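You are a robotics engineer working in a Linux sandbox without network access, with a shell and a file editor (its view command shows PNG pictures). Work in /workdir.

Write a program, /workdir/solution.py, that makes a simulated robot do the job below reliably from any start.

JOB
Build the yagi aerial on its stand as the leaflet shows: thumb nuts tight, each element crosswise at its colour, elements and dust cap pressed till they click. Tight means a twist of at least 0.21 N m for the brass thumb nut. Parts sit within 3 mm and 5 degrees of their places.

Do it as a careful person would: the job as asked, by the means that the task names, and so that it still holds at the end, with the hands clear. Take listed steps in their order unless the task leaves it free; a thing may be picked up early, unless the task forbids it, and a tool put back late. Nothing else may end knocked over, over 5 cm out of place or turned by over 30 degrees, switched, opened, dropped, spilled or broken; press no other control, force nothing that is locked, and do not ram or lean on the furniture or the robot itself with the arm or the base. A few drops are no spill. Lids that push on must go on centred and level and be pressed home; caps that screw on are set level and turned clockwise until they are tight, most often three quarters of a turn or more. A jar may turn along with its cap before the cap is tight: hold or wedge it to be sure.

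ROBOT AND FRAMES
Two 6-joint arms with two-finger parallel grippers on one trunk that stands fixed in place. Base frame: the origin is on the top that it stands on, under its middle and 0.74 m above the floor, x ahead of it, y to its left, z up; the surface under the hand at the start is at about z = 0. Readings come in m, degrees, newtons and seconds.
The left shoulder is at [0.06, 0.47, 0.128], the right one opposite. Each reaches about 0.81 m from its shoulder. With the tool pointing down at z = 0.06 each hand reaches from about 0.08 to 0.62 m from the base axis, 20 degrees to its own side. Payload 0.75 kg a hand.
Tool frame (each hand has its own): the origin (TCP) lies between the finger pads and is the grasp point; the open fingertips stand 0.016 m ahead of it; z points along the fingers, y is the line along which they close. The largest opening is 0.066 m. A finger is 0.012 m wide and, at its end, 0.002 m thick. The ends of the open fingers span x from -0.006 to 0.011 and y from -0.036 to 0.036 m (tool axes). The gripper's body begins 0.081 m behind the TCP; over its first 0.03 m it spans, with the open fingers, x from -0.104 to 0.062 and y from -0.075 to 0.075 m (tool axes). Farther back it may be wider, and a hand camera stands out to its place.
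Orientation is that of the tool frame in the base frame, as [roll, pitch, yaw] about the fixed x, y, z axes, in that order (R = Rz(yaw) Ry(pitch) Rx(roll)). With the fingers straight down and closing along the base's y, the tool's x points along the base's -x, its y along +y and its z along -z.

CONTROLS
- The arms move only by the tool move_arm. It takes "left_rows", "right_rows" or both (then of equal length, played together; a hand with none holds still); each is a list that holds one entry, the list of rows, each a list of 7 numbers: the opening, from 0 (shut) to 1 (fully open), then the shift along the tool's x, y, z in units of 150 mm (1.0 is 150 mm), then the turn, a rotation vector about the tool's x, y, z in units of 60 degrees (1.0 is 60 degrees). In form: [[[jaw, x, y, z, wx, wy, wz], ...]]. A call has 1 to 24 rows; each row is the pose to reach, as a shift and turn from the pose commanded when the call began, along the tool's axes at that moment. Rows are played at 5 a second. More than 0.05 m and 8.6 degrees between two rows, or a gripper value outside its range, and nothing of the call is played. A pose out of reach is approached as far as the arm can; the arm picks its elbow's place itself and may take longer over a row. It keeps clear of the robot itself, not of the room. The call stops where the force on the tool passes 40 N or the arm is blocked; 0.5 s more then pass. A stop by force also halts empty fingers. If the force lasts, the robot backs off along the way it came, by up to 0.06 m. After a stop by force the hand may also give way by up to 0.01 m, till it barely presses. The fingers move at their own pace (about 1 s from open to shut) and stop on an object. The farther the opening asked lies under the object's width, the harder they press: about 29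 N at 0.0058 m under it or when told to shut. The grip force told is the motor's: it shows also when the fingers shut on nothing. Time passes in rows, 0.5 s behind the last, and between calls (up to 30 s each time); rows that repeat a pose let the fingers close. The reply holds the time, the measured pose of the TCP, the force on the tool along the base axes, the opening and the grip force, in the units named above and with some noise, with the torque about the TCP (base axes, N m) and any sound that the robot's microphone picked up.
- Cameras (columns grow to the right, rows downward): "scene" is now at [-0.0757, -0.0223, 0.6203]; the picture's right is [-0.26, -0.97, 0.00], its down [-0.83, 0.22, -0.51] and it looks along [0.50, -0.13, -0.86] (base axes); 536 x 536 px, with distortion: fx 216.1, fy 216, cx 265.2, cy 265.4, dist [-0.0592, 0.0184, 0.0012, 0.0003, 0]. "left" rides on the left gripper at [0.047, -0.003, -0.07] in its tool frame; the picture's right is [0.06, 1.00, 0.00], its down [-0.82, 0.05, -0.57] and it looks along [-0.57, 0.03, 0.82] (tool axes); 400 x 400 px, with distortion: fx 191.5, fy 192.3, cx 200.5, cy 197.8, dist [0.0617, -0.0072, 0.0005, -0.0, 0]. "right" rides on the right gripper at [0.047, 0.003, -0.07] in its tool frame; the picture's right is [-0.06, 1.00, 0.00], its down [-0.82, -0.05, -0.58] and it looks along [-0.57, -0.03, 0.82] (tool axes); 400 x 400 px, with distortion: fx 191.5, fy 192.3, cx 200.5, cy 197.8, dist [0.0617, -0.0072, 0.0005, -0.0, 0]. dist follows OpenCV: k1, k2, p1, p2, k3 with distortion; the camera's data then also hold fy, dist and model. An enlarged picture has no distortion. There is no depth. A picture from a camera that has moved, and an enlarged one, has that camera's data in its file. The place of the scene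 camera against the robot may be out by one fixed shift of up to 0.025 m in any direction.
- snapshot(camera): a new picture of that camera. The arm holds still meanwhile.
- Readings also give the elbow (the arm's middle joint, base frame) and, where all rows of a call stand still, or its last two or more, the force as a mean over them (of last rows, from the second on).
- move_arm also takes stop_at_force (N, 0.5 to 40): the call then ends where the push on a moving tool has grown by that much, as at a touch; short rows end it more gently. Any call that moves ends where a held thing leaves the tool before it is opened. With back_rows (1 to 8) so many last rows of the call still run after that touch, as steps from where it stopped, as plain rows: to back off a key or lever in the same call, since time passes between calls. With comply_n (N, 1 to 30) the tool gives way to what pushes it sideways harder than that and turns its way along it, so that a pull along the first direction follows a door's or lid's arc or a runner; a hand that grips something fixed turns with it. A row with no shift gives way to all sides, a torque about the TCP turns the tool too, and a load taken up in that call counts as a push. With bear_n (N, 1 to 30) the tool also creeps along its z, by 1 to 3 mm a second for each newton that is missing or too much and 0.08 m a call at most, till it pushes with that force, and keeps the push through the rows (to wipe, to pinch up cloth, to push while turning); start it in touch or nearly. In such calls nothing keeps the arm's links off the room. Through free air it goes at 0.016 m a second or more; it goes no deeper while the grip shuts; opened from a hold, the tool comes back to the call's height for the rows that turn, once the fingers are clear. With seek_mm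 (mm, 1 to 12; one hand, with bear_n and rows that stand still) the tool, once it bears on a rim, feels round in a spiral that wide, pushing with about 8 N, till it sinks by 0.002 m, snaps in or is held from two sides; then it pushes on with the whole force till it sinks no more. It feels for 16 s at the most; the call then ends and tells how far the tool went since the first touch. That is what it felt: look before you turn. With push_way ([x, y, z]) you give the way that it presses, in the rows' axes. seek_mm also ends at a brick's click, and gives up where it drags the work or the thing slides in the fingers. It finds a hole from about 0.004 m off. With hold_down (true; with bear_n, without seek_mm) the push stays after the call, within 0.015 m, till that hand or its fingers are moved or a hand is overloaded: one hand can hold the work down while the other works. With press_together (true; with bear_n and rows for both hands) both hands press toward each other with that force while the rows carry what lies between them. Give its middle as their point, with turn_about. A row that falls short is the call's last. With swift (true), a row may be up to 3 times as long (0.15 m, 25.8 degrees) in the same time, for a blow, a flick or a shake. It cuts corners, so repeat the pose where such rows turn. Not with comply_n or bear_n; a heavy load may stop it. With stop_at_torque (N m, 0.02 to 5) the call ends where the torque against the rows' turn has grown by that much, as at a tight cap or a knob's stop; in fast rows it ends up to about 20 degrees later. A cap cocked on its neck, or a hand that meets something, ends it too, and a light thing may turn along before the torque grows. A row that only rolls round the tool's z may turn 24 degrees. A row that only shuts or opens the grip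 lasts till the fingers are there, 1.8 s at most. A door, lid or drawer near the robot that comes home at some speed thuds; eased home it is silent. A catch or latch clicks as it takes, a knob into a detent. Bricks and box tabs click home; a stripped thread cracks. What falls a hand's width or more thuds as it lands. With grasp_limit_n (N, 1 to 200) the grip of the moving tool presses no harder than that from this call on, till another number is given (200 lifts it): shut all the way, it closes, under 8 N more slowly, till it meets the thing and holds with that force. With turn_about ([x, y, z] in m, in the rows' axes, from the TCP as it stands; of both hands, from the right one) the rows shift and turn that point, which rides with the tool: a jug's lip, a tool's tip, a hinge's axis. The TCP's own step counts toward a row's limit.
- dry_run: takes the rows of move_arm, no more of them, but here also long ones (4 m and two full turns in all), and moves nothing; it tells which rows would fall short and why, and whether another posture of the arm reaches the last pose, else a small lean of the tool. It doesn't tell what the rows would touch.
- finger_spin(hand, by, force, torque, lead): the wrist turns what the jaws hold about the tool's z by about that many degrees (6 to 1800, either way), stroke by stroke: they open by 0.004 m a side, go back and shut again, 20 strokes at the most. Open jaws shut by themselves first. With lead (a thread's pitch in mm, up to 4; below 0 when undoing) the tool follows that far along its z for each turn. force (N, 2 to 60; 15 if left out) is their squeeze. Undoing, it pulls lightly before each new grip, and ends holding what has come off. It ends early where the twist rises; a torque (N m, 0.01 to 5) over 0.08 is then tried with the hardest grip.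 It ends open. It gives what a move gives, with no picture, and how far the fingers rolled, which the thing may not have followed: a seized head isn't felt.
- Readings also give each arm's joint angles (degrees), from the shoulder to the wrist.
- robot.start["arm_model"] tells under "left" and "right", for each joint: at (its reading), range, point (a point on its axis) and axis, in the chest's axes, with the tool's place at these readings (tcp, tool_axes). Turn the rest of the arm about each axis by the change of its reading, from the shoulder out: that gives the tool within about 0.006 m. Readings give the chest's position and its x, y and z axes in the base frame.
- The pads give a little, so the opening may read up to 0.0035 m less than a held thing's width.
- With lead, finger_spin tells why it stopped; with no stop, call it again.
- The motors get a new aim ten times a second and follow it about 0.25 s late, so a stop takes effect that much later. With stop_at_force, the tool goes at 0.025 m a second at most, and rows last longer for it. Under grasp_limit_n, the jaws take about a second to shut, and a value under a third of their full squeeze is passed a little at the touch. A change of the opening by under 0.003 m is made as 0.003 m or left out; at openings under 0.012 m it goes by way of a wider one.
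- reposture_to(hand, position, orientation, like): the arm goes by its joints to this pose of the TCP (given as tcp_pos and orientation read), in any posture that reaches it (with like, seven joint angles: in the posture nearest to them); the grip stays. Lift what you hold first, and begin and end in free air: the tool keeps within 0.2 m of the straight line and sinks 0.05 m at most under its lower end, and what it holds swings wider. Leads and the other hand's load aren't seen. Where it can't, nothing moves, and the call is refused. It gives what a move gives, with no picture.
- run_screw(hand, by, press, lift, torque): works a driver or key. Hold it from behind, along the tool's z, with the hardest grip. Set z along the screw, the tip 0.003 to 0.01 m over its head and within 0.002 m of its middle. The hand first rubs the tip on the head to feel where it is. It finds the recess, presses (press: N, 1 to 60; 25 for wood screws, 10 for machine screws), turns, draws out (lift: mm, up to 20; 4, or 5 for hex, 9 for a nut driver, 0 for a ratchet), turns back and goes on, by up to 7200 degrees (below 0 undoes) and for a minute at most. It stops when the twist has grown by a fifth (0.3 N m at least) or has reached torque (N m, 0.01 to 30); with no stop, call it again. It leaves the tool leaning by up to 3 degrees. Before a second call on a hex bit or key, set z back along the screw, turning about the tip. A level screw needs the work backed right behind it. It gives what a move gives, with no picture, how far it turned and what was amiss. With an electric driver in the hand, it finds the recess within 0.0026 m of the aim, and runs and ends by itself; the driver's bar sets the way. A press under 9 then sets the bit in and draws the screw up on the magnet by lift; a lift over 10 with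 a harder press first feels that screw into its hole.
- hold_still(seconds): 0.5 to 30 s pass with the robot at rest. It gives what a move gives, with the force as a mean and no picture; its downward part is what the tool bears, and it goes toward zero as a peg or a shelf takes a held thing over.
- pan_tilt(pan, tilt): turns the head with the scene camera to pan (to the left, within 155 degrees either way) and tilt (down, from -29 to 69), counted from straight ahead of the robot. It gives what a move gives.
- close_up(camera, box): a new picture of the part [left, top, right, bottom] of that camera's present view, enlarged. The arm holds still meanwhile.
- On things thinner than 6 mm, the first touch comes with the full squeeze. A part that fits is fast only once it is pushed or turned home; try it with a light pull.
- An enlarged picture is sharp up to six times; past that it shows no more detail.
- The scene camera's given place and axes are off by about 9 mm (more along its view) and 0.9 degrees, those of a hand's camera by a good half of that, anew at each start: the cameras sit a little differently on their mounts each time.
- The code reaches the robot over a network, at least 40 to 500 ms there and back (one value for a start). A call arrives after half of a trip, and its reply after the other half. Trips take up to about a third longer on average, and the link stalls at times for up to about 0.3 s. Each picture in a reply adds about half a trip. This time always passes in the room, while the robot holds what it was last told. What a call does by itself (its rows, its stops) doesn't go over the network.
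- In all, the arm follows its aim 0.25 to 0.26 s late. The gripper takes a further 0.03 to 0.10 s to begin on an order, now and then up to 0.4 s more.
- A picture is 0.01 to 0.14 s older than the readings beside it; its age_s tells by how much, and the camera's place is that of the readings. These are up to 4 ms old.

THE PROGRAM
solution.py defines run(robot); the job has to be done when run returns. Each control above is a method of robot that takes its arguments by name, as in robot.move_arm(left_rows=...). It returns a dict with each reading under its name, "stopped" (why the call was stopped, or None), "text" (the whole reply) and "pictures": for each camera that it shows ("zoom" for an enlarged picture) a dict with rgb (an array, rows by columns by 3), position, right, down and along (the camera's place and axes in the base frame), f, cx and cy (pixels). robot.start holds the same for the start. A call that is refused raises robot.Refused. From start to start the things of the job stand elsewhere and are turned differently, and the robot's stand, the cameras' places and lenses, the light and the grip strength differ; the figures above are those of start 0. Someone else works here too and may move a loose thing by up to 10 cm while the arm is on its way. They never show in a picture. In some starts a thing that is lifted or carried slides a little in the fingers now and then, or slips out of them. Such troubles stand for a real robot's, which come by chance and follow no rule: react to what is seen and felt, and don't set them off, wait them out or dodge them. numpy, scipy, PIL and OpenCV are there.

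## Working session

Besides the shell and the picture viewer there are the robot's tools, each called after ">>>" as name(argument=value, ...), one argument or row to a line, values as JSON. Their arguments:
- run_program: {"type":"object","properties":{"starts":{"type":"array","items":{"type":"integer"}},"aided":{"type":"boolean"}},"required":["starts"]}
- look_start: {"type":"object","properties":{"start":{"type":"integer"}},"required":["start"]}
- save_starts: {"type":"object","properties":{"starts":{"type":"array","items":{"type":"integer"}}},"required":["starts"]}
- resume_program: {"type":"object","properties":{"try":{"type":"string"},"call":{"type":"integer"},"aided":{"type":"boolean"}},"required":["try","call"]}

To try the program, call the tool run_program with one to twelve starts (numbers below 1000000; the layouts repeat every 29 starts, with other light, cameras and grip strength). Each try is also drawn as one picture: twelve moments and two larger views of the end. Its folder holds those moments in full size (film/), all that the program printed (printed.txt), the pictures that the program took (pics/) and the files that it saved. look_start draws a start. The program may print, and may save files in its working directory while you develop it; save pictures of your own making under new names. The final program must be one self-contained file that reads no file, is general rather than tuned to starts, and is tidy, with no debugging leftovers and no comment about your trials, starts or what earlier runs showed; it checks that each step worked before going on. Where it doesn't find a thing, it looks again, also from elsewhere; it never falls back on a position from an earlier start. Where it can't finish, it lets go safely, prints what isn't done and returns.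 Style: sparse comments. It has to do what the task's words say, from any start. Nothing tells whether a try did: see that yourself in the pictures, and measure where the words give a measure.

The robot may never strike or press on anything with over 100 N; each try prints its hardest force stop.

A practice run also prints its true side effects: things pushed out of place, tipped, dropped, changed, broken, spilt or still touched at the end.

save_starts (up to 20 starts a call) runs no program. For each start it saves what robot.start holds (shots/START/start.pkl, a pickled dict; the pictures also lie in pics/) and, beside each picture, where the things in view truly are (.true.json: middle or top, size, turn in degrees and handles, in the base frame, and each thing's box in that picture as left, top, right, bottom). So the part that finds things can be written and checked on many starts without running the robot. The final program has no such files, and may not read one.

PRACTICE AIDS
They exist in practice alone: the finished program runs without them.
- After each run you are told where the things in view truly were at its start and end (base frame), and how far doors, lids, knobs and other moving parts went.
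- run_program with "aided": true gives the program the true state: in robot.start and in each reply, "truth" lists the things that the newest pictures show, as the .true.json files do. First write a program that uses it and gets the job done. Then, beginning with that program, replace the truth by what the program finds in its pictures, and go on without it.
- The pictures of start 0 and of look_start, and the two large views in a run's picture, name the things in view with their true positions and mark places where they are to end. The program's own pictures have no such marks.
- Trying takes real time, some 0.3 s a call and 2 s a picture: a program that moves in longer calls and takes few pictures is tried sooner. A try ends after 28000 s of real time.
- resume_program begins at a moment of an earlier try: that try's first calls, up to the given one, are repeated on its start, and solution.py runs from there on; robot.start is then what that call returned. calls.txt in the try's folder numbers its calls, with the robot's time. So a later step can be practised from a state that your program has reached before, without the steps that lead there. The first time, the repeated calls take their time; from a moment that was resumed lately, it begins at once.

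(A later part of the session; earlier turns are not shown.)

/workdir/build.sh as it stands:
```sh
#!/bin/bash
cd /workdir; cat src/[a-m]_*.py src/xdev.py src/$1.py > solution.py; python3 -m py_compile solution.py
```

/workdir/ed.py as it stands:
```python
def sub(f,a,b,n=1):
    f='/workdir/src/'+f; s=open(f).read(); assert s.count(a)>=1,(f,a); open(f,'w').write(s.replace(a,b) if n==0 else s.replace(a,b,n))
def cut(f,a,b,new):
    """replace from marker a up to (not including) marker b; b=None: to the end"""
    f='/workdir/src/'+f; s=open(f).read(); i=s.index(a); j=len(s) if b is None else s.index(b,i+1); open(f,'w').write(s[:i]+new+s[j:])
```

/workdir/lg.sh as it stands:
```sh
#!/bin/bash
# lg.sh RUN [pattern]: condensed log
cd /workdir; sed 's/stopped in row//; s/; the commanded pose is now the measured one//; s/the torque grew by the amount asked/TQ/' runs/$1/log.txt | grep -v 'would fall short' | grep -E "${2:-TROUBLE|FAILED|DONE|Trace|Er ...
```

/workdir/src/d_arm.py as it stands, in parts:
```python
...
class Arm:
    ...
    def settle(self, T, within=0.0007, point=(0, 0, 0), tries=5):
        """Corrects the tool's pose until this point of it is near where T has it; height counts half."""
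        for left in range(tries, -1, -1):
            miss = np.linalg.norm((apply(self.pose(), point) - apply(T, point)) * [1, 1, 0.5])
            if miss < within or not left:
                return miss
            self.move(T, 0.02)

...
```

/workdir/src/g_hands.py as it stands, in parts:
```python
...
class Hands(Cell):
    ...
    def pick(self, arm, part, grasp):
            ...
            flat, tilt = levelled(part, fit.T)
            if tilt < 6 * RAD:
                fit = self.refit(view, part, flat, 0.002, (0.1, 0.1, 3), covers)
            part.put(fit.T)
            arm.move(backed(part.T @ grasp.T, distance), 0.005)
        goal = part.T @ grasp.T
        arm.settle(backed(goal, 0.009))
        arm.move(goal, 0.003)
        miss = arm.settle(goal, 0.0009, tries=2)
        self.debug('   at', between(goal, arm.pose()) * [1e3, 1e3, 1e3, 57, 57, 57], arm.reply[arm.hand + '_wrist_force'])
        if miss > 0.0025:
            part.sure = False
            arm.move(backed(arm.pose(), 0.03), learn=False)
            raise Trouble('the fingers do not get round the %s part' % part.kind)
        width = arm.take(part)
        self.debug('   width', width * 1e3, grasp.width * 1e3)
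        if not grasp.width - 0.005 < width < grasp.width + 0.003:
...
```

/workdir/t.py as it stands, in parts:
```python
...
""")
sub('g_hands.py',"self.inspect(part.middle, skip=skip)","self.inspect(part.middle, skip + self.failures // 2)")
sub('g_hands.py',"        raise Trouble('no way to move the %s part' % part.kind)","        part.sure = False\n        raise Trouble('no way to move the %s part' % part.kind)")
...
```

```bash
cd /workdir; python3 - <<'EOF'
from ed import *
sub('g_hands.py',"miss = arm.settle(goal, 0.0009, tries=2)","miss = arm.settle(goal, 0.0009, tries=3)")
EOF
./build.sh x5
```

```text
(no output)
```

>>> run_program(
  starts=[2,16,22,28,0,6,19,20,21,23],
  aided=true,
)

```text
start 2: the program ran to its end; ended at 1801 s after 1202 calls; force stops 0; side effects: yagi director10 is still touched; picture: runs/046_start2/film.png
truly, at the start (base frame, m): aerial boom middle [0.432, -0.039, 0.01], turned 91.0 degrees; brass thumb nut middle [0.371, 0.239, 0.008], turned -94.0 degrees; brass thumb nut middle [0.367, 0.311, 0.008], turned -80.0 degrees; black reflector middle [0.496, 0.328, 0.006], turned -97.0 degrees; white dipole middle [0.275, -0.002, 0.016], turned -39.0 degrees; red director middle [0.16, 0.322, 0.006], turned 135.0 degrees; red director middle [0.524, 0.247, 0.006], turned 34.0 degrees; red director middle [0.465, -0.617, 0.006], turned 92.0 degrees; yellow director middle [0.181, 0.096, 0.006], turned 172.0 degrees; yellow director middle [0.279, -0.626, 0.006], turned -105.0 degrees; yellow director middle [0.254, -0.2, 0.014], turned -177.0 degrees; yellow director middle [0.199, -0.475, 0.006], turned 36.0 degrees; blue director middle [0.109, 0.198, 0.006], turned 119.0 degrees; blue director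 middle [0.498, -0.431, 0.006], turned 152.0 degrees; blue director middle [0.275, -0.335, 0.015], turned -45.0 degrees; blue director middle [0.406, -0.347, 0.006], turned 56.0 degrees
truly, at the end (base frame, m): aerial boom middle [0.287, -0.1, 0.05], turned -91.0 degrees; brass thumb nut middle [0.29, 0.128, 0.068], turned 131.0 degrees; brass thumb nut middle [0.29, 0.073, 0.068], turned 45.0 degrees; black reflector middle [0.289, 0.028, 0.065], turned -91.0 degrees; white dipole middle [0.288, -0.002, 0.07], turned -90.0 degrees; red director middle [0.288, -0.032, 0.065], turned -90.0 degrees; red director middle [0.287, -0.092, 0.065], turned -90.0 degrees; red director middle [0.287, -0.062, 0.065], turned -91.0 degrees; yellow director middle [0.286, -0.152, 0.065], turned -89.0 degrees; yellow director middle [0.285, -0.212, 0.065], turned -91.0 degrees; yellow director middle [0.286, -0.122, 0.065], turned -90.0 degrees; yellow director middle [0.286, -0.182, 0.065], turned -90.0 degrees; blue director middle [0.284, -0.302, 0.066], turned -91.0 degrees; blue director middle [0.284, -0.272, 0.065], turned -90.0 degrees; blue director middle [0.287, -0.304, 0.101], turned -90.0 degrees; blue director middle [0.285, -0.242, 0.065], turned -90.0 degrees
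FAILED 18 the socket is not made out

start 16: the program ran to its end; ended at 2037 s after 1283 calls; force stops 0; side effects: none; picture: runs/046_start16/film.png
truly, at the start (base frame, m): aerial boom middle [0.381, 0.098, 0.01], turned -90.0 degrees; brass thumb nut middle [0.397, 0.419, 0.008], turned 81.0 degrees; brass thumb nut middle [0.463, 0.516, 0.008], turned 50.0 degrees; black reflector middle [0.302, 0.37, 0.007], turned 43.0 degrees; white dipole middle [0.602, 0.324, 0.008], turned -10.0 degrees; red director middle [0.366, 0.558, 0.006], turned 51.0 degrees; red director middle [0.323, 0.183, 0.014], turned 15.0 degrees; red director middle [0.298, -0.115, 0.014], turned -148.0 degrees; yellow director middle [0.169, 0.308, 0.006], turned -129.0 degrees; yellow director middle [0.383, -0.228, 0.006], turned 62.0 degrees; yellow director middle [0.075, -0.154, 0.006], turned -44.0 degrees; yellow director middle [0.337, -0.406, 0.006], turned -76.0 degrees; blue director middle [0.329, 0.289, 0.013], turned 0.0 degrees; blue director middle [0.132, -0.292, 0.006], turned 54.0 degrees; blue director middle [0.482, 0.096, 0.006], turned -36.0 degrees; blue director middle [0.412, -0.354, 0.006], turned -120.0 degrees
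truly, at the end (base frame, m): aerial boom middle [0.29, 0.101, 0.05], turned -90.0 degrees; brass thumb nut middle [0.29, 0.328, 0.068], turned -141.0 degrees; brass thumb nut middle [0.29, 0.273, 0.068], turned -67.0 degrees; black reflector middle [0.29, 0.229, 0.065], turned -90.0 degrees; white dipole middle [0.29, 0.199, 0.07], turned -90.0 degrees; red director middle [0.29, 0.109, 0.065], turned -89.0 degrees; red director middle [0.29, 0.169, 0.065], turned -90.0 degrees; red director middle [0.29, 0.139, 0.065], turned -90.0 degrees; yellow director middle [0.29, 0.079, 0.065], turned -92.0 degrees; yellow director middle [0.29, 0.049, 0.065], turned -89.0 degrees; yellow director middle [0.29, 0.019, 0.065], turned -90.0 degrees; yellow director middle [0.29, -0.011, 0.065], turned -89.0 degrees; blue director middle [0.29, -0.131, 0.065], turned -88.0 degrees; blue director middle [0.29, -0.101, 0.065], turned -89.0 degrees; blue director middle [0.29, -0.041, 0.065], turned -91.0 degrees; blue director middle [0.29, -0.071, 0.065], turned -89.0 degrees
DONE

start 22: the program ran to its end; ended at 1498 s after 1066 calls; force stops 0; side effects: none; picture: runs/046_start22/film.png
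truly, at the start (base frame, m): aerial boom middle [0.433, -0.015, 0.01], turned -81.0 degrees; brass thumb nut middle [0.428, 0.381, 0.008], turned 19.0 degrees; brass thumb nut middle [0.464, 0.468, 0.008], turned 176.0 degrees; black reflector middle [0.332, 0.684, 0.006], turned 134.0 degrees; white dipole middle [0.284, 0.176, 0.016], turned -136.0 degrees; red director middle [0.246, 0.323, 0.01], turned 172.0 degrees; red director middle [0.095, 0.136, 0.006], turned -80.0 degrees; red director middle [0.402, -0.491, 0.006], turned 174.0 degrees; yellow director middle [0.346, 0.303, 0.006], turned -40.0 degrees; yellow director middle [0.173, 0.137, 0.006], turned -5.0 degrees; yellow director middle [0.194, -0.416, 0.006], turned -142.0 degrees; yellow director middle [0.253, -0.502, 0.006], turned -109.0 degrees; blue director middle [0.211, 0.45, 0.006], turned -106.0 degrees; blue director middle [0.147, -0.329, 0.006], turned 50.0 degrees; blue director middle [0.241, -0.045, 0.009], turned -180.0 degrees; blue director middle [0.127, -0.234, 0.006], turned -103.0 degrees
truly, at the end (base frame, m): aerial boom middle [0.291, 0.099, 0.05], turned -90.0 degrees; brass thumb nut middle [0.29, 0.328, 0.068], turned -114.0 degrees; brass thumb nut middle [0.29, 0.273, 0.068], turned -103.0 degrees; black reflector middle [0.291, 0.227, 0.065], turned -90.0 degrees; white dipole middle [0.291, 0.197, 0.07], turned -90.0 degrees; red director middle [0.291, 0.167, 0.065], turned -89.0 degrees; red director middle [0.291, 0.137, 0.065], turned -88.0 degrees; red director middle [0.291, 0.107, 0.065], turned -89.0 degrees; yellow director middle [0.291, 0.047, 0.065], turned -90.0 degrees; yellow director middle [0.291, 0.077, 0.065], turned -89.0 degrees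; yellow director middle [0.291, 0.017, 0.065], turned -90.0 degrees; yellow director middle [0.291, -0.013, 0.065], turned -89.0 degrees; blue director middle [0.291, -0.133, 0.065], turned -88.0 degrees; blue director middle [0.291, -0.103, 0.065], turned -89.0 degrees; blue director middle [0.291, -0.043, 0.065], turned -89.0 degrees; blue director middle [0.291, -0.073, 0.065], turned -89.0 degrees
DONE

start 28: the program ran to its end; ended at 381 s after 228 calls; force stops 6, the hardest at 53 N; side effects: yagi boom is still touched; picture: runs/046_start28/film.png
truly, at the start (base frame, m): aerial boom middle [0.435, -0.029, 0.01], turned -100.0 degrees; brass thumb nut middle [0.493, 0.285, 0.008], turned 32.0 degrees; brass thumb nut middle [0.41, 0.272, 0.008], turned -11.0 degrees; black reflector middle [0.123, 0.338, 0.006], turned -28.0 degrees; white dipole middle [0.332, 0.241, 0.014], turned 0.0 degrees; red director middle [0.154, 0.19, 0.006], turned 92.0 degrees; red director middle [0.319, 0.002, 0.014], turned 9.0 degrees; red director middle [0.457, -0.359, 0.006], turned -119.0 degrees; yellow director middle [0.348, 0.16, 0.006], turned 156.0 degrees; yellow director middle [0.358, -0.313, 0.006], turned -89.0 degrees; yellow director middle [0.436, -0.568, 0.006], turned 33.0 degrees; yellow director middle [0.186, -0.418, 0.006], turned -109.0 degrees; blue director middle [0.186, -0.017, 0.006], turned -167.0 degrees; blue director middle [0.288, -0.102, 0.014], turned 171.0 degrees; blue director middle [0.383, -0.433, 0.006], turned -69.0 degrees; blue director middle [0.343, -0.23, 0.009], turned 4.0 degrees
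truly, at the end (base frame, m): aerial boom middle [0.412, -0.052, 0.026], turned -102.0 degrees; brass thumb nut middle [0.493, 0.285, 0.008], turned 32.0 degrees; brass thumb nut middle [0.41, 0.272, 0.008], turned -11.0 degrees; black reflector middle [0.123, 0.338, 0.006], turned -28.0 degrees; white dipole middle [0.332, 0.241, 0.014], turned 0.0 degrees; red director middle [0.154, 0.19, 0.006], turned 92.0 degrees; red director middle [0.319, 0.002, 0.014], turned 9.0 degrees; yellow director middle [0.348, 0.16, 0.006], turned 156.0 degrees; yellow director middle [0.35, -0.326, 0.006], turned -96.0 degrees; yellow director middle [0.186, -0.418, 0.006], turned -109.0 degrees; blue director middle [0.186, -0.017, 0.006], turned -167.0 degrees; blue director middle [0.173, -0.124, 0.006], turned -90.0 degrees; blue director middle [0.383, -0.433, 0.006], turned -69.0 degrees; blue director middle [0.339, -0.236, 0.009], turned 0.0 degrees; orange dust cap middle [0.394, 0.363, 0.007], turned 136.0 degrees; leaflet middle [0.641, -0.109, 0.133], turned -86.0 degrees
FAILED 2 stopped in row 3 (right hand): the force on the tool passed its limit at 49 N (the readings are from after the stop); the commanded pose is now the measured one

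start 0: the program ran to its end; ended at 1909 s after 1193 calls; force stops 0; side effects: none; picture: runs/046_start0/film.png
truly, at the start (base frame, m): aerial boom middle [0.385, -0.097, 0.01], turned -89.0 degrees; brass thumb nut middle [0.474, 0.193, 0.008], turned -93.0 degrees; brass thumb nut middle [0.426, 0.203, 0.008], turned -92.0 degrees; black reflector middle [0.484, 0.067, 0.006], turned -162.0 degrees; white dipole middle [0.238, 0.036, 0.01], turned -174.0 degrees; red director middle [0.205, 0.267, 0.006], turned -16.0 degrees; red director middle [0.181, 0.387, 0.006], turned 6.0 degrees; red director middle [0.465, -0.242, 0.006], turned -119.0 degrees; yellow director middle [0.315, -0.092, 0.014], turned 40.0 degrees; yellow director middle [0.444, -0.411, 0.006], turned 19.0 degrees; yellow director middle [0.302, -0.364, 0.01], turned -81.0 degrees; blue director middle [0.412, 0.263, 0.006], turned -18.0 degrees; blue director middle [0.387, -0.618, 0.006], turned -147.0 degrees; blue director middle [0.212, -0.305, 0.006], turned -22.0 degrees; blue director middle [0.187, -0.386, 0.006], turned -155.0 degrees; orange dust cap middle [0.502, 0.264, 0.007], turned -65.0 degrees
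truly, at the end (base frame, m): aerial boom middle [0.289, -0.1, 0.05], turned -90.0 degrees; brass thumb nut middle [0.29, 0.073, 0.068], turned 117.0 degrees; brass thumb nut middle [0.29, 0.128, 0.068], turned 108.0 degrees; black reflector middle [0.289, 0.028, 0.065], turned -90.0 degrees; white dipole middle [0.289, -0.002, 0.07], turned -89.0 degrees; red director middle [0.289, -0.032, 0.065], turned -89.0 degrees; red director middle [0.289, -0.092, 0.065], turned -90.0 degrees; red director middle [0.289, -0.062, 0.065], turned -90.0 degrees; yellow director middle [0.289, -0.122, 0.065], turned -90.0 degrees; yellow director middle [0.289, -0.152, 0.065], turned -90.0 degrees; yellow director middle [0.289, -0.182, 0.065], turned -90.0 degrees; yellow director middle [0.289, -0.212, 0.065], turned 90.0 degrees; blue director middle [0.289, -0.332, 0.065], turned -91.0 degrees; blue director middle [0.289, -0.302, 0.065], turned -90.0 degrees; blue director middle [0.289, -0.242, 0.065], turned -92.0 degrees; blue director middle [0.289, -0.272, 0.065], turned -90.0 degrees
DONE

start 6: the program ran to its end; ended at 1935 s after 1208 calls; force stops 0; side effects: none; picture: runs/046_start6/film.png
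truly, at the start (base frame, m): aerial boom middle [0.436, 0.041, 0.01], turned 91.0 degrees; brass thumb nut middle [0.407, 0.435, 0.008], turned 43.0 degrees; brass thumb nut middle [0.39, 0.499, 0.008], turned -65.0 degrees; black reflector middle [0.204, 0.466, 0.006], turned 17.0 degrees; red director middle [0.1, 0.214, 0.006], turned 147.0 degrees; red director middle [0.562, 0.543, 0.006], turned -25.0 degrees; red director middle [0.392, -0.403, 0.006], turned -179.0 degrees; yellow director middle [0.537, 0.287, 0.006], turned 105.0 degrees; yellow director middle [0.196, -0.235, 0.006], turned -159.0 degrees; yellow director middle [0.287, -0.114, 0.014], turned 115.0 degrees; yellow director middle [0.239, -0.453, 0.006], turned -77.0 degrees; blue director middle [0.278, 0.119, 0.014], turned 82.0 degrees; blue director middle [0.376, -0.264, 0.006], turned 130.0 degrees; blue director middle [0.121, -0.063, 0.006], turned 162.0 degrees; blue director middle [0.329, -0.518, 0.006], turned -7.0 degrees; orange dust cap middle [0.376, 0.586, 0.007], turned 99.0 degrees
truly, at the end (base frame, m): aerial boom middle [0.29, 0.101, 0.05], turned -90.0 degrees; brass thumb nut middle [0.29, 0.328, 0.068], turned -107.0 degrees; brass thumb nut middle [0.29, 0.273, 0.068], turned 51.0 degrees; black reflector middle [0.29, 0.229, 0.065], turned -90.0 degrees; white dipole middle [0.29, 0.199, 0.07], turned -91.0 degrees; red director middle [0.29, 0.169, 0.065], turned -90.0 degrees; red director middle [0.29, 0.139, 0.065], turned -90.0 degrees; red director middle [0.29, 0.109, 0.065], turned -89.0 degrees; yellow director middle [0.29, 0.019, 0.065], turned -90.0 degrees; yellow director middle [0.29, 0.049, 0.065], turned -90.0 degrees; yellow director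 middle [0.29, 0.079, 0.065], turned -89.0 degrees; yellow director middle [0.29, -0.011, 0.065], turned -90.0 degrees; blue director middle [0.29, -0.101, 0.065], turned -89.0 degrees; blue director middle [0.29, -0.071, 0.065], turned -89.0 degrees; blue director middle [0.29, -0.041, 0.065], turned -90.0 degrees; blue director middle [0.29, -0.131, 0.065], turned -90.0 degrees
DONE

start 19: the program ran to its end; ended at 1736 s after 1141 calls; force stops 0; side effects: none; picture: runs/046_start19/film.png
truly, at the start (base frame, m): aerial boom middle [0.319, 0.07, 0.01], turned -89.0 degrees; brass thumb nut middle [0.409, 0.212, 0.008], turned 2.0 degrees; brass thumb nut middle [0.443, 0.287, 0.008], turned 114.0 degrees; black reflector middle [0.179, 0.589, 0.006], turned -162.0 degrees; white dipole middle [0.415, 0.565, 0.008], turned 108.0 degrees; red director middle [0.07, 0.194, 0.006], turned 80.0 degrees; red director middle [0.425, 0.468, 0.006], turned -109.0 degrees; red director middle [0.146, -0.073, 0.006], turned 55.0 degrees; yellow director middle [0.404, 0.355, 0.006], turned -73.0 degrees; yellow director middle [0.219, 0.019, 0.014], turned 76.0 degrees; yellow director middle [0.347, -0.349, 0.006], turned 105.0 degrees; yellow director middle [0.049, -0.306, 0.006], turned -4.0 degrees; blue director middle [0.172, 0.125, 0.006], turned 120.0 degrees; blue director middle [0.363, -0.24, 0.006], turned -63.0 degrees; blue director middle [0.191, -0.186, 0.007], turned 165.0 degrees; blue director middle [0.248, -0.523, 0.006], turned 176.0 degrees
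truly, at the end (base frame, m): aerial boom middle [0.24, 0.049, 0.05], turned -90.0 degrees; brass thumb nut middle [0.24, 0.278, 0.068], turned -57.0 degrees; brass thumb nut middle [0.24, 0.223, 0.068], turned -170.0 degrees; black reflector middle [0.24, 0.177, 0.065], turned -89.0 degrees; white dipole middle [0.24, 0.147, 0.07], turned -89.0 degrees; red director middle [0.24, 0.087, 0.065], turned -90.0 degrees; red director middle [0.24, 0.057, 0.065], turned -90.0 degrees; red director middle [0.24, 0.117, 0.065], turned -89.0 degrees; yellow director middle [0.241, -0.063, 0.065], turned -89.0 degrees; yellow director middle [0.241, 0.027, 0.065], turned -90.0 degrees; yellow director middle [0.241, -0.003, 0.065], turned -89.0 degrees; yellow director middle [0.241, -0.033, 0.065], turned -89.0 degrees; blue director middle [0.241, -0.153, 0.065], turned -89.0 degrees; blue director middle [0.241, -0.123, 0.065], turned -89.0 degrees; blue director middle [0.241, -0.093, 0.065], turned -89.0 degrees; blue director middle [0.241, -0.183, 0.065], turned -87.0 degrees
DONE

start 20: the program ran to its end; ended at 1710 s after 1103 calls; force stops 0; side effects: none; picture: runs/046_start20/film.png
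truly, at the start (base frame, m): aerial boom middle [0.43, 0.085, 0.01], turned -94.0 degrees; brass thumb nut middle [0.369, 0.388, 0.008], turned 117.0 degrees; brass thumb nut middle [0.432, 0.538, 0.008], turned -168.0 degrees; black reflector middle [0.434, 0.424, 0.006], turned 15.0 degrees; white dipole middle [0.135, 0.263, 0.008], turned 12.0 degrees; red director middle [0.197, 0.591, 0.006], turned -137.0 degrees; red director middle [0.239, 0.217, 0.009], turned -163.0 degrees; red director middle [0.158, -0.091, 0.006], turned -129.0 degrees; yellow director middle [0.199, 0.474, 0.006], turned 162.0 degrees; yellow director middle [0.165, -0.368, 0.006], turned 40.0 degrees; yellow director middle [0.266, -0.006, 0.014], turned 128.0 degrees; yellow director middle [0.328, -0.133, 0.013], turned 0.0 degrees; blue director middle [0.348, 0.478, 0.006], turned 6.0 degrees; blue director middle [0.176, -0.16, 0.006], turned 81.0 degrees; blue director middle [0.457, -0.215, 0.006], turned -129.0 degrees; blue director middle [0.39, -0.401, 0.006], turned -176.0 degrees
truly, at the end (base frame, m): aerial boom middle [0.29, 0.1, 0.05], turned -90.0 degrees; brass thumb nut middle [0.29, 0.328, 0.068], turned -169.0 degrees; brass thumb nut middle [0.29, 0.273, 0.068], turned 32.0 degrees; black reflector middle [0.29, 0.228, 0.065], turned -90.0 degrees; white dipole middle [0.29, 0.198, 0.07], turned -92.0 degrees; red director middle [0.29, 0.108, 0.065], turned -89.0 degrees; red director middle [0.29, 0.168, 0.065], turned -90.0 degrees; red director middle [0.29, 0.138, 0.065], turned -90.0 degrees; yellow director middle [0.29, -0.012, 0.065], turned -90.0 degrees; yellow director middle [0.29, 0.018, 0.065], turned -93.0 degrees; yellow director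 middle [0.29, 0.048, 0.065], turned -89.0 degrees; yellow director middle [0.29, 0.078, 0.065], turned -91.0 degrees; blue director middle [0.29, -0.132, 0.065], turned -89.0 degrees; blue director middle [0.29, -0.042, 0.065], turned -90.0 degrees; blue director middle [0.29, -0.072, 0.065], turned -89.0 degrees; blue director middle [0.29, -0.102, 0.065], turned -89.0 degrees
DONE

start 21: the program ran to its end; ended at 1799 s after 1008 calls; force stops 0; side effects: none; picture: runs/046_start21/film.png
truly, at the start (base frame, m): aerial boom middle [0.353, -0.081, 0.01], turned -90.0 degrees; brass thumb nut middle [0.411, 0.06, 0.008], turned -127.0 degrees; brass thumb nut middle [0.507, 0.219, 0.008], turned -59.0 degrees; black reflector middle [0.127, 0.06, 0.006], turned -157.0 degrees; white dipole middle [0.468, 0.14, 0.008], turned -80.0 degrees; red director middle [0.22, 0.215, 0.006], turned 81.0 degrees; red director middle [0.46, 0.3, 0.006], turned 174.0 degrees; red director middle [0.13, -0.158, 0.006], turned 81.0 degrees; yellow director middle [0.124, 0.335, 0.006], turned 56.0 degrees; yellow director middle [0.445, -0.074, 0.006], turned -36.0 degrees; yellow director middle [0.405, -0.615, 0.006], turned 21.0 degrees; yellow director middle [0.469, -0.292, 0.006], turned 44.0 degrees; blue director middle [0.227, 0.043, 0.006], turned -8.0 degrees; blue director middle [0.172, -0.076, 0.006], turned -84.0 degrees; blue director middle [0.401, -0.414, 0.006], turned 148.0 degrees; blue director middle [0.451, -0.509, 0.006], turned 120.0 degrees
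truly, at the end (base frame, m): aerial boom middle [0.289, -0.099, 0.05], turned -90.0 degrees; brass thumb nut middle [0.29, 0.128, 0.068], turned 72.0 degrees; brass thumb nut middle [0.29, 0.073, 0.068], turned -123.0 degrees; black reflector middle [0.289, 0.029, 0.065], turned -89.0 degrees; white dipole middle [0.289, -0.001, 0.07], turned -89.0 degrees; red director middle [0.289, -0.061, 0.065], turned -88.0 degrees; red director middle [0.289, -0.091, 0.065], turned -91.0 degrees; red director middle [0.289, -0.031, 0.065], turned -89.0 degrees; yellow director middle [0.289, -0.211, 0.065], turned -89.0 degrees; yellow director middle [0.289, -0.121, 0.065], turned -89.0 degrees; yellow director middle [0.289, -0.181, 0.065], turned -89.0 degrees; yellow director middle [0.289, -0.151, 0.065], turned -90.0 degrees; blue director middle [0.289, -0.331, 0.065], turned -91.0 degrees; blue director middle [0.289, -0.241, 0.065], turned -90.0 degrees; blue director middle [0.289, -0.271, 0.065], turned -88.0 degrees; blue director middle [0.289, -0.301, 0.065], turned -90.0 degrees
DONE

start 23: the program ran to its end; ended at 229 s after 132 calls; force stops 0; side effects: none; picture: runs/046_start23/film.png
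truly, at the start (base frame, m): aerial boom middle [0.423, -0.122, 0.01], turned 88.0 degrees; brass thumb nut middle [0.458, 0.27, 0.008], turned 13.0 degrees; brass thumb nut middle [0.326, 0.373, 0.008], turned -66.0 degrees; black reflector middle [0.351, 0.284, 0.006], turned -60.0 degrees; white dipole middle [0.188, 0.123, 0.012], turned 180.0 degrees; red director middle [0.195, 0.612, 0.006], turned -105.0 degrees; red director middle [0.331, 0.093, 0.006], turned 81.0 degrees; red director middle [0.316, -0.113, 0.006], turned -15.0 degrees; yellow director middle [0.319, 0.447, 0.006], turned 158.0 degrees; yellow director middle [0.332, -0.476, 0.006], turned -18.0 degrees; yellow director middle [0.044, -0.339, 0.006], turned -30.0 degrees; yellow director middle [0.336, -0.295, 0.006], turned 142.0 degrees; blue director middle [0.067, 0.328, 0.006], turned 121.0 degrees; blue director middle [0.247, -0.016, 0.014], turned 154.0 degrees; blue director middle [0.129, -0.254, 0.006], turned -156.0 degrees; blue director middle [0.329, -0.204, 0.006], turned 3.0 degrees
truly, at the end (base frame, m): aerial boom middle [0.423, -0.122, 0.01], turned 88.0 degrees; brass thumb nut middle [0.458, 0.27, 0.008], turned 13.0 degrees; brass thumb nut middle [0.326, 0.373, 0.008], turned -66.0 degrees; black reflector middle [0.351, 0.284, 0.006], turned -60.0 degrees; white dipole middle [0.188, 0.123, 0.012], turned 180.0 degrees; red director middle [0.195, 0.612, 0.006], turned -105.0 degrees; red director middle [0.331, 0.093, 0.006], turned 81.0 degrees; red director middle [0.316, -0.113, 0.006], turned -15.0 degrees; yellow director middle [0.319, 0.447, 0.006], turned 158.0 degrees; yellow director middle [0.332, -0.476, 0.006], turned -18.0 degrees;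 yellow director middle [0.044, -0.339, 0.006], turned -30.0 degrees; yellow director middle [0.336, -0.295, 0.006], turned 142.0 degrees; blue director middle [0.067, 0.328, 0.006], turned 121.0 degrees; blue director middle [0.355, 0.004, 0.006], turned 89.0 degrees; blue director middle [0.129, -0.254, 0.006], turned -156.0 degrees; blue director middle [0.329, -0.204, 0.006], turned 3.0 degrees
FAILED 2 there is no way to take the boom
```

```bash
cd /workdir; for s in 16 22 0 6 19 20 21; do echo == $s; ./lg.sh 046_start$s "TROUBLE|FAILED|Trace|Error|left the|passed its|robot's body" 130 | head -12; done; awk '/STEP 18/,0' runs/046_start2/log.txt | cut -c1-175 | head -50
```

```text
== 16
[277] TROUBLE the nut part is not where it was
[371] TROUBLE no way to move the black part
[379] TROUBLE the black part is not where it was
[394] TROUBLE no free way for the left arm
[1147] TROUBLE a pose is out of reach
[1167] TROUBLE a pose is out of reach
== 22
[385] TROUBLE the fingers do not get round the black part
== 0
   SAY 393  3 (left hand): the held thing left the tool
[403] TROUBLE the black part is not where it was
   SAY 875  17 (right hand): the held thing left the tool
[875] TROUBLE  17 (right hand): the held thing left the tool
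== 6
[1133] TROUBLE the socket is not made out
== 19
[368] TROUBLE the black part is not where it was
== 20
   SAY 129  6 (left hand): the held thing left the tool
[131] TROUBLE the boom has slipped
== 21
[905] TROUBLE the blue part is not where it was
[1031] STEP 18 press in element 12 (blue)
[1036] fetch blue [104.66 193.83   6.12] cost 0.937
[1041] pick blue right score 0.691 shift [ 1.29  1.55  0.62 -1.13 -0.77 -0.3 ] low 0.64
[1043] pick blue right score 0.7 shift [ 0.12  0.03 -0.06 -1.61 -0.86 -0.03] low 0.706
[1046]    at [ 0.17  0.71 -0.88  0.15 -0.03 -0.11] [-3.6, -17.4, 1.8]
[1047]    width 17.0 18.0
[1049]    hold blue 0.663 [-0.21  0.56  0.49 -0.07 -0.52 -0.27] loose 0.697 [-0.43  0.62 -2.48]
[1052]    hold blue 0.745 [ 0.03  0.03 -0.06  0.02 -0.   -0.17] loose 0.745 [ 0.03 -0.07 -0.  ]
[1052]    boom 0.677 [-6.72  0.63 -0.19  0.02  0.16 -0.2 ] tip [-0.51 -6.71 35.71] [-0.68  0.17  0.49] [1.2, 0.6, 4.3]
[1054]    hold blue 0.667 [ 0.15 -0.04 -0.43  0.11 -0.51 -0.02] loose 0.664 [ 0.19 -0.55 -1.11]
[1054]    boom 0.747 [-6.45  0.59 -0.13  0.08  0.07 -0.52] tip [-0.41 -1.   19.12] [-0.15 -0.32  0.48] [1.5, -1.5, 5.7]
[1055]    settle 0.409
[1056]    low [-0.07 -0.09  9.47]
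[1058]    hold blue 0.72 [-1.25 -0.21  1.3   0.32 -2.89 -0.27] loose 0.723 [-1.35  1.36 -3.72]
[1058]    boom 0.72 [-6.51  0.42 -0.23  0.07  0.08 -0.48] tip [-0.46  0.24  5.84] [-1.15 -1.84  0.75] [8.2, 8.2, 7.9]
[1059]    bear 9 [6.5, 11.1, 19.6] [0.77, 0.06, -0.2] [-0.78 -1.53  1.11 -0.61 -0.89  0.78]
[1064] perch blue right 0.717 1.0 [-6.57 -0.9   1.79 -1.54  0.01  0.15]
[1066] perch blue right 0.704 1.0 [-6.82 -0.31  1.38 -1.15 -0.17  0.26]
[1068] perch blue right 0.679 1.0 [-6.69 -0.58  1.19 -1.92 -0.67 -0.18]
[1068] TROUBLE the blue part does not click
[1070] perch blue right 0.627 1.0 [-6.7  -0.73  1.78 -2.33 -0.48  0.13]
[1072] fetch blue [ 263.44 -336.39   15.34] cost 99
[1082] restage blue right width 0.033 open 0.047 cost 0.8 from [ 263.44 -336.39   15.34] to [ 369.5 -360.     6. ] 0 0
[1084] pick blue right score 0.602 shift [-0.68  1.21  1.69 -0.62 -1.12  0.44] low 8.451
[1086] pick blue right score 0.608 shift [ 0.05  0.15 -0.11  1.05 -0.74  0.03] low 8.195
[1091]    at [ 0.95 -0.66 -0.61 -0.13  0.01  0.03] [-7.2, -1.9, 1.1]
[1092]    width 32.2 32.6
[1094]    hold blue 0.469 [-1.97  1.44  3.1  -0.67 -0.48  0.09] loose 0.645 [ -1.     0.85 -11.52]
[1096]    hold blue 0.618 [-0.34  0.04  1.12 -0.52 -0.14  0.42] loose 0.675 [-0.39  0.64 -4.33]
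[1100] fetch blue [ 380. -360.    6.] cost 0.672
[1102] pick blue right score 0.754 shift [ 0.36 -0.52  1.61 -0.01  1.01  0.04] low 1.236
[1104] pick blue right score 0.75 shift [ 0.01  0.13  0.42  0.01  0.7  -0.  ] low 1.862
[1112]    at [-0.22  0.23 -0.49 -0.02 -0.13  0.  ] [-1.6, 0.6, 2.3]
[1113]    width 17.0 18.0
[1115]    hold blue 0.677 [-0.68  0.03  0.61 -0.09 -0.57 -0.  ] loose 0.746 [-0.92  0.86 -2.87]
[1117]    hold blue 0.676 [ 0.33 -0.01 -0.57  0.01  0.42  0.08] loose 0.693 [ 0.35 -0.5   1.17]
[1117]    boom 0.221 [10.08  0.   -0.14 -0.03 -0.   -0.1 ] tip [-1.69 10.18 35.95] [0.   0.72 0.29] [1.4, -1.1, 5.4]
[1117] TROUBLE the socket is not made out
[1126] fetch blue [ 377.7  -360.54    6.56] cost 0.915
[1128] pick blue right score 0.761 shift [ 0.46  0.61  0.73  1.51 -0.6  -0.32] low 1.186
[1130] pick blue right score 0.758 shift [ 0.11  0.12  0.54 -0.02  0.54  0.07] low 2.027
[1132]    at [-0.02 -0.17 -0.6  -0.25  0.2  -0.05] [14.0, 3.8, -4.2]
[1133]    width 17.0 18.0
[1135]    hold blue 0.664 [-0.51 -0.4   0.4  -0.   -0.6  -0.06] loose 0.728 [-0.77  0.61 -3.17]
[1137]    hold blue 0.737 [ 0.15 -0.03 -0.33 -0.02  0.51 -0.13] loose 0.744 [ 0.2  -0.29  1.55]
[1137]    boom 0.24 [ 9.97  0.77 -0.69 -0.02  0.19 -0.23] tip [-2.58 11.   35.83] [-0.4   0.52  0.57] [0.6, -0.9, 5.4]
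[1137] TROUBLE the socket is not made out
[1144] fetch blue [ 376.48 -359.87    6.53] cost 1.941
[1146] pick blue right score 0.766 shift [ 0.51  0.43  0.63  1.38 -0.6  -0.37] low 1.071
[1148] pick blue right score 0.755 shift [-0.02  0.01  0.52 -0.07  0.63  0.05] low 1.888
```

```bash
cd /workdir; awk '/STEP 2 /,0' runs/046_start28/log.txt | cut -c1-190 | head -50; awk '/STEP 1 /,0' runs/046_start23/log.txt | grep -v "   hold\|   at\|   width\|SAY" | cut -c1-170 | head -30
```

```text
[112] STEP 2 put the boom on the studs
[112] boom right [224.8   0.    1. ] [1. 0. 0.]
[115]    fit 0.754 [ 1.06 -1.22  3.67  0.31  0.02 -0.13]
[118]    fit 0.732 [-0.03 -0.23 -0.14  0.03  0.06  0.03]
[126]    hold 0.603 [-0.45 -1.58 -1.01  0.02 -0.    0.09]
   SAY 127 stopped in row 3 (right hand): the force on the tool passed its limit at 51 N (the readings are from after the stop); the commanded pose is now the measured one
[127] TROUBLE stopped in row 3 (right hand): the force on the tool passed its limit at 51 N (the readings are from after the stop); the commanded pose is now the measured one
[133] boom right [224.8   0.    1. ] [1. 0. 0.]
[136]    fit 0.744 [ 1.96  2.48  5.74  0.53 -0.22 -0.27]
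[139]    fit 0.74 [-0.04  0.05 -0.15  0.03 -0.03 -0.  ]
[145]    hold 0.579 [ 0.2   1.08 -3.06 -0.03 -0.02 -0.13]
   SAY 146 stopped in row 3 (right hand): the force on the tool passed its limit at 48 N (the readings are from after the stop); the commanded pose is now the measured one
[146] TROUBLE stopped in row 3 (right hand): the force on the tool passed its limit at 48 N (the readings are from after the stop); the commanded pose is now the measured one
[152] boom right [224.8   0.    1. ] [1. 0. 0.]
[155]    fit 0.75 [ 1.73 -0.14  2.26  0.59 -0.27 -0.37]
[158]    fit 0.734 [-0.36  0.23  0.01  0.01 -0.14  0.05]
[166]    hold 0.586 [ 0.14 -0.81 -0.63  0.21  0.02  0.05]
   SAY 167 stopped in row 3 (right hand): the force on the tool passed its limit at 52 N (the readings are from after the stop); the commanded pose is now the measured one
[167] TROUBLE stopped in row 3 (right hand): the force on the tool passed its limit at 52 N (the readings are from after the stop); the commanded pose is now the measured one
[173] boom right [224.8   0.    1. ] [1. 0. 0.]
[176]    fit 0.749 [ 2.14  2.39 12.43  1.09 -0.57 -0.28]
[179]    fit 0.735 [-0.12 -0.27 -0.19 -0.05 -0.19 -0.02]
[187]    hold 0.611 [ 0.27 -0.55 -0.08  0.13  0.03 -0.  ]
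   SAY 188 stopped in row 3 (right hand): the force on the tool passed its limit at 53 N (the readings are from after the stop); the commanded pose is now the measured one
[188] TROUBLE stopped in row 3 (right hand): the force on the tool passed its limit at 53 N (the readings are from after the stop); the commanded pose is now the measured one
[194] boom right [224.8   0.    1. ] [1. 0. 0.]
[197]    fit 0.746 [ 1.31  2.35 10.69  1.14 -0.5  -0.16]
[200]    fit 0.734 [-0.13 -0.12  0.33 -0.01 -0.14 -0.02]
[208]    hold 0.609 [ 0.17  0.73 -0.18  0.03 -0.   -0.05]
   SAY 209 stopped in row 3 (right hand): the force on the tool passed its limit at 49 N (the readings are from after the stop); the commanded pose is now the measured one
[209] TROUBLE stopped in row 3 (right hand): the force on the tool passed its limit at 49 N (the readings are from after the stop); the commanded pose is now the measured one
[215] boom right [224.8   0.    1. ] [1. 0. 0.]
[218]    fit 0.756 [ 1.06 -0.13  4.63  0.8  -0.36 -0.23]
[221]    fit 0.739 [ 0.1   0.06  0.36  0.01 -0.08  0.04]
[227]    hold 0.656 [ 0.37  0.6  -0.05  0.12 -0.05 -0.01]
   SAY 228 stopped in row 3 (right hand): the force on the tool passed its limit at 49 N (the readings are from after the stop); the commanded pose is now the measured one
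[228] TROUBLE stopped in row 3 (right hand): the force on the tool passed its limit at 49 N (the readings are from after the stop); the commanded pose is now the measured one
[228] FAILED 2 stopped in row 3 (right hand): the force on the tool passed its limit at 49 N (the readings are from after the stop); the commanded pose is now the measured one
[228] CHECKPOINT fail calls 228 clock 381.1 real 436 cpu 22
[86] STEP 1 clear the stand
[88] site yellow [ 343.45 -298.2     7.25] easy True
[90] site blue [ 138.58 -253.79    6.23] easy True
[95] site black [345.45 289.96   9.27] easy True
[95] site nut [321.56 374.31  10.26] easy True
[95] site blue [ 324.39 -202.72    6.16] easy True
[97] site red [329.82  86.93   6.81] easy True
[102] site red [ 311.77 -111.53    6.24] easy True
[111] site white [187.77 120.73  11.4 ] easy True
[111] site blue [251.76 -17.23  13.18] easy False
[111] restage blue right width 0.018 open 0.032 cost 0.0 from [251.76 -17.23  13.18] to [355.   10.5   6. ] 0 0
[113] pick blue right score 0.768 shift [ 2.55 -2.15  2.68 -1.96 -2.79  0.03] low 10.127
[115] pick blue right score 0.78 shift [-0.18  0.31  0.49  0.53  1.88  0.07] low 10.169
[132] CHECKPOINT s1 calls 132 clock 229.2 real 255 cpu 20
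[132] STEP 2 put the boom on the studs
[132] TROUBLE there is no way to take the boom
[132] TROUBLE there is no way to take the boom
[132] TROUBLE there is no way to take the boom
[132] TROUBLE there is no way to take the boom
[132] TROUBLE there is no way to take the boom
[132] TROUBLE there is no way to take the boom
[132] FAILED 2 there is no way to take the boom
[132] CHECKPOINT fail calls 132 clock 229.2 real 255 cpu 20
```

```bash
cd /workdir && ls && wc -l src/*.py
```

```text
B.pkl
D.pkl
__pycache__
build.sh
c_parts_old.py
cal.pkl
cal2.pkl
cal3.py
calib_dev.py
common.py
cp.py
dev.py
ed.py
lg.sh
mont.py
pics
pics.py
res.sh
runs
shots
snaps.py
solution.py
src
src_bak1
src_bak2
st.py
start0
survey.py
t.py
t1.py
t2.py
v
   174 src/a_kin.py
   317 src/b_fit.py
   159 src/c_parts.py
   183 src/d_arm.py
   241 src/e_see.py
   339 src/f_cell.py
   392 src/g_hands.py
   490 src/h_job.py
    43 src/x1.py
    21 src/x2.py
    37 src/x3.py
    14 src/x4.py
     2 src/x5.py
     2 src/x6.py
    11 src/x7.py
     5 src/x8.py
    40 src/xbase.py
    60 src/xdev.py
  2530 total
```

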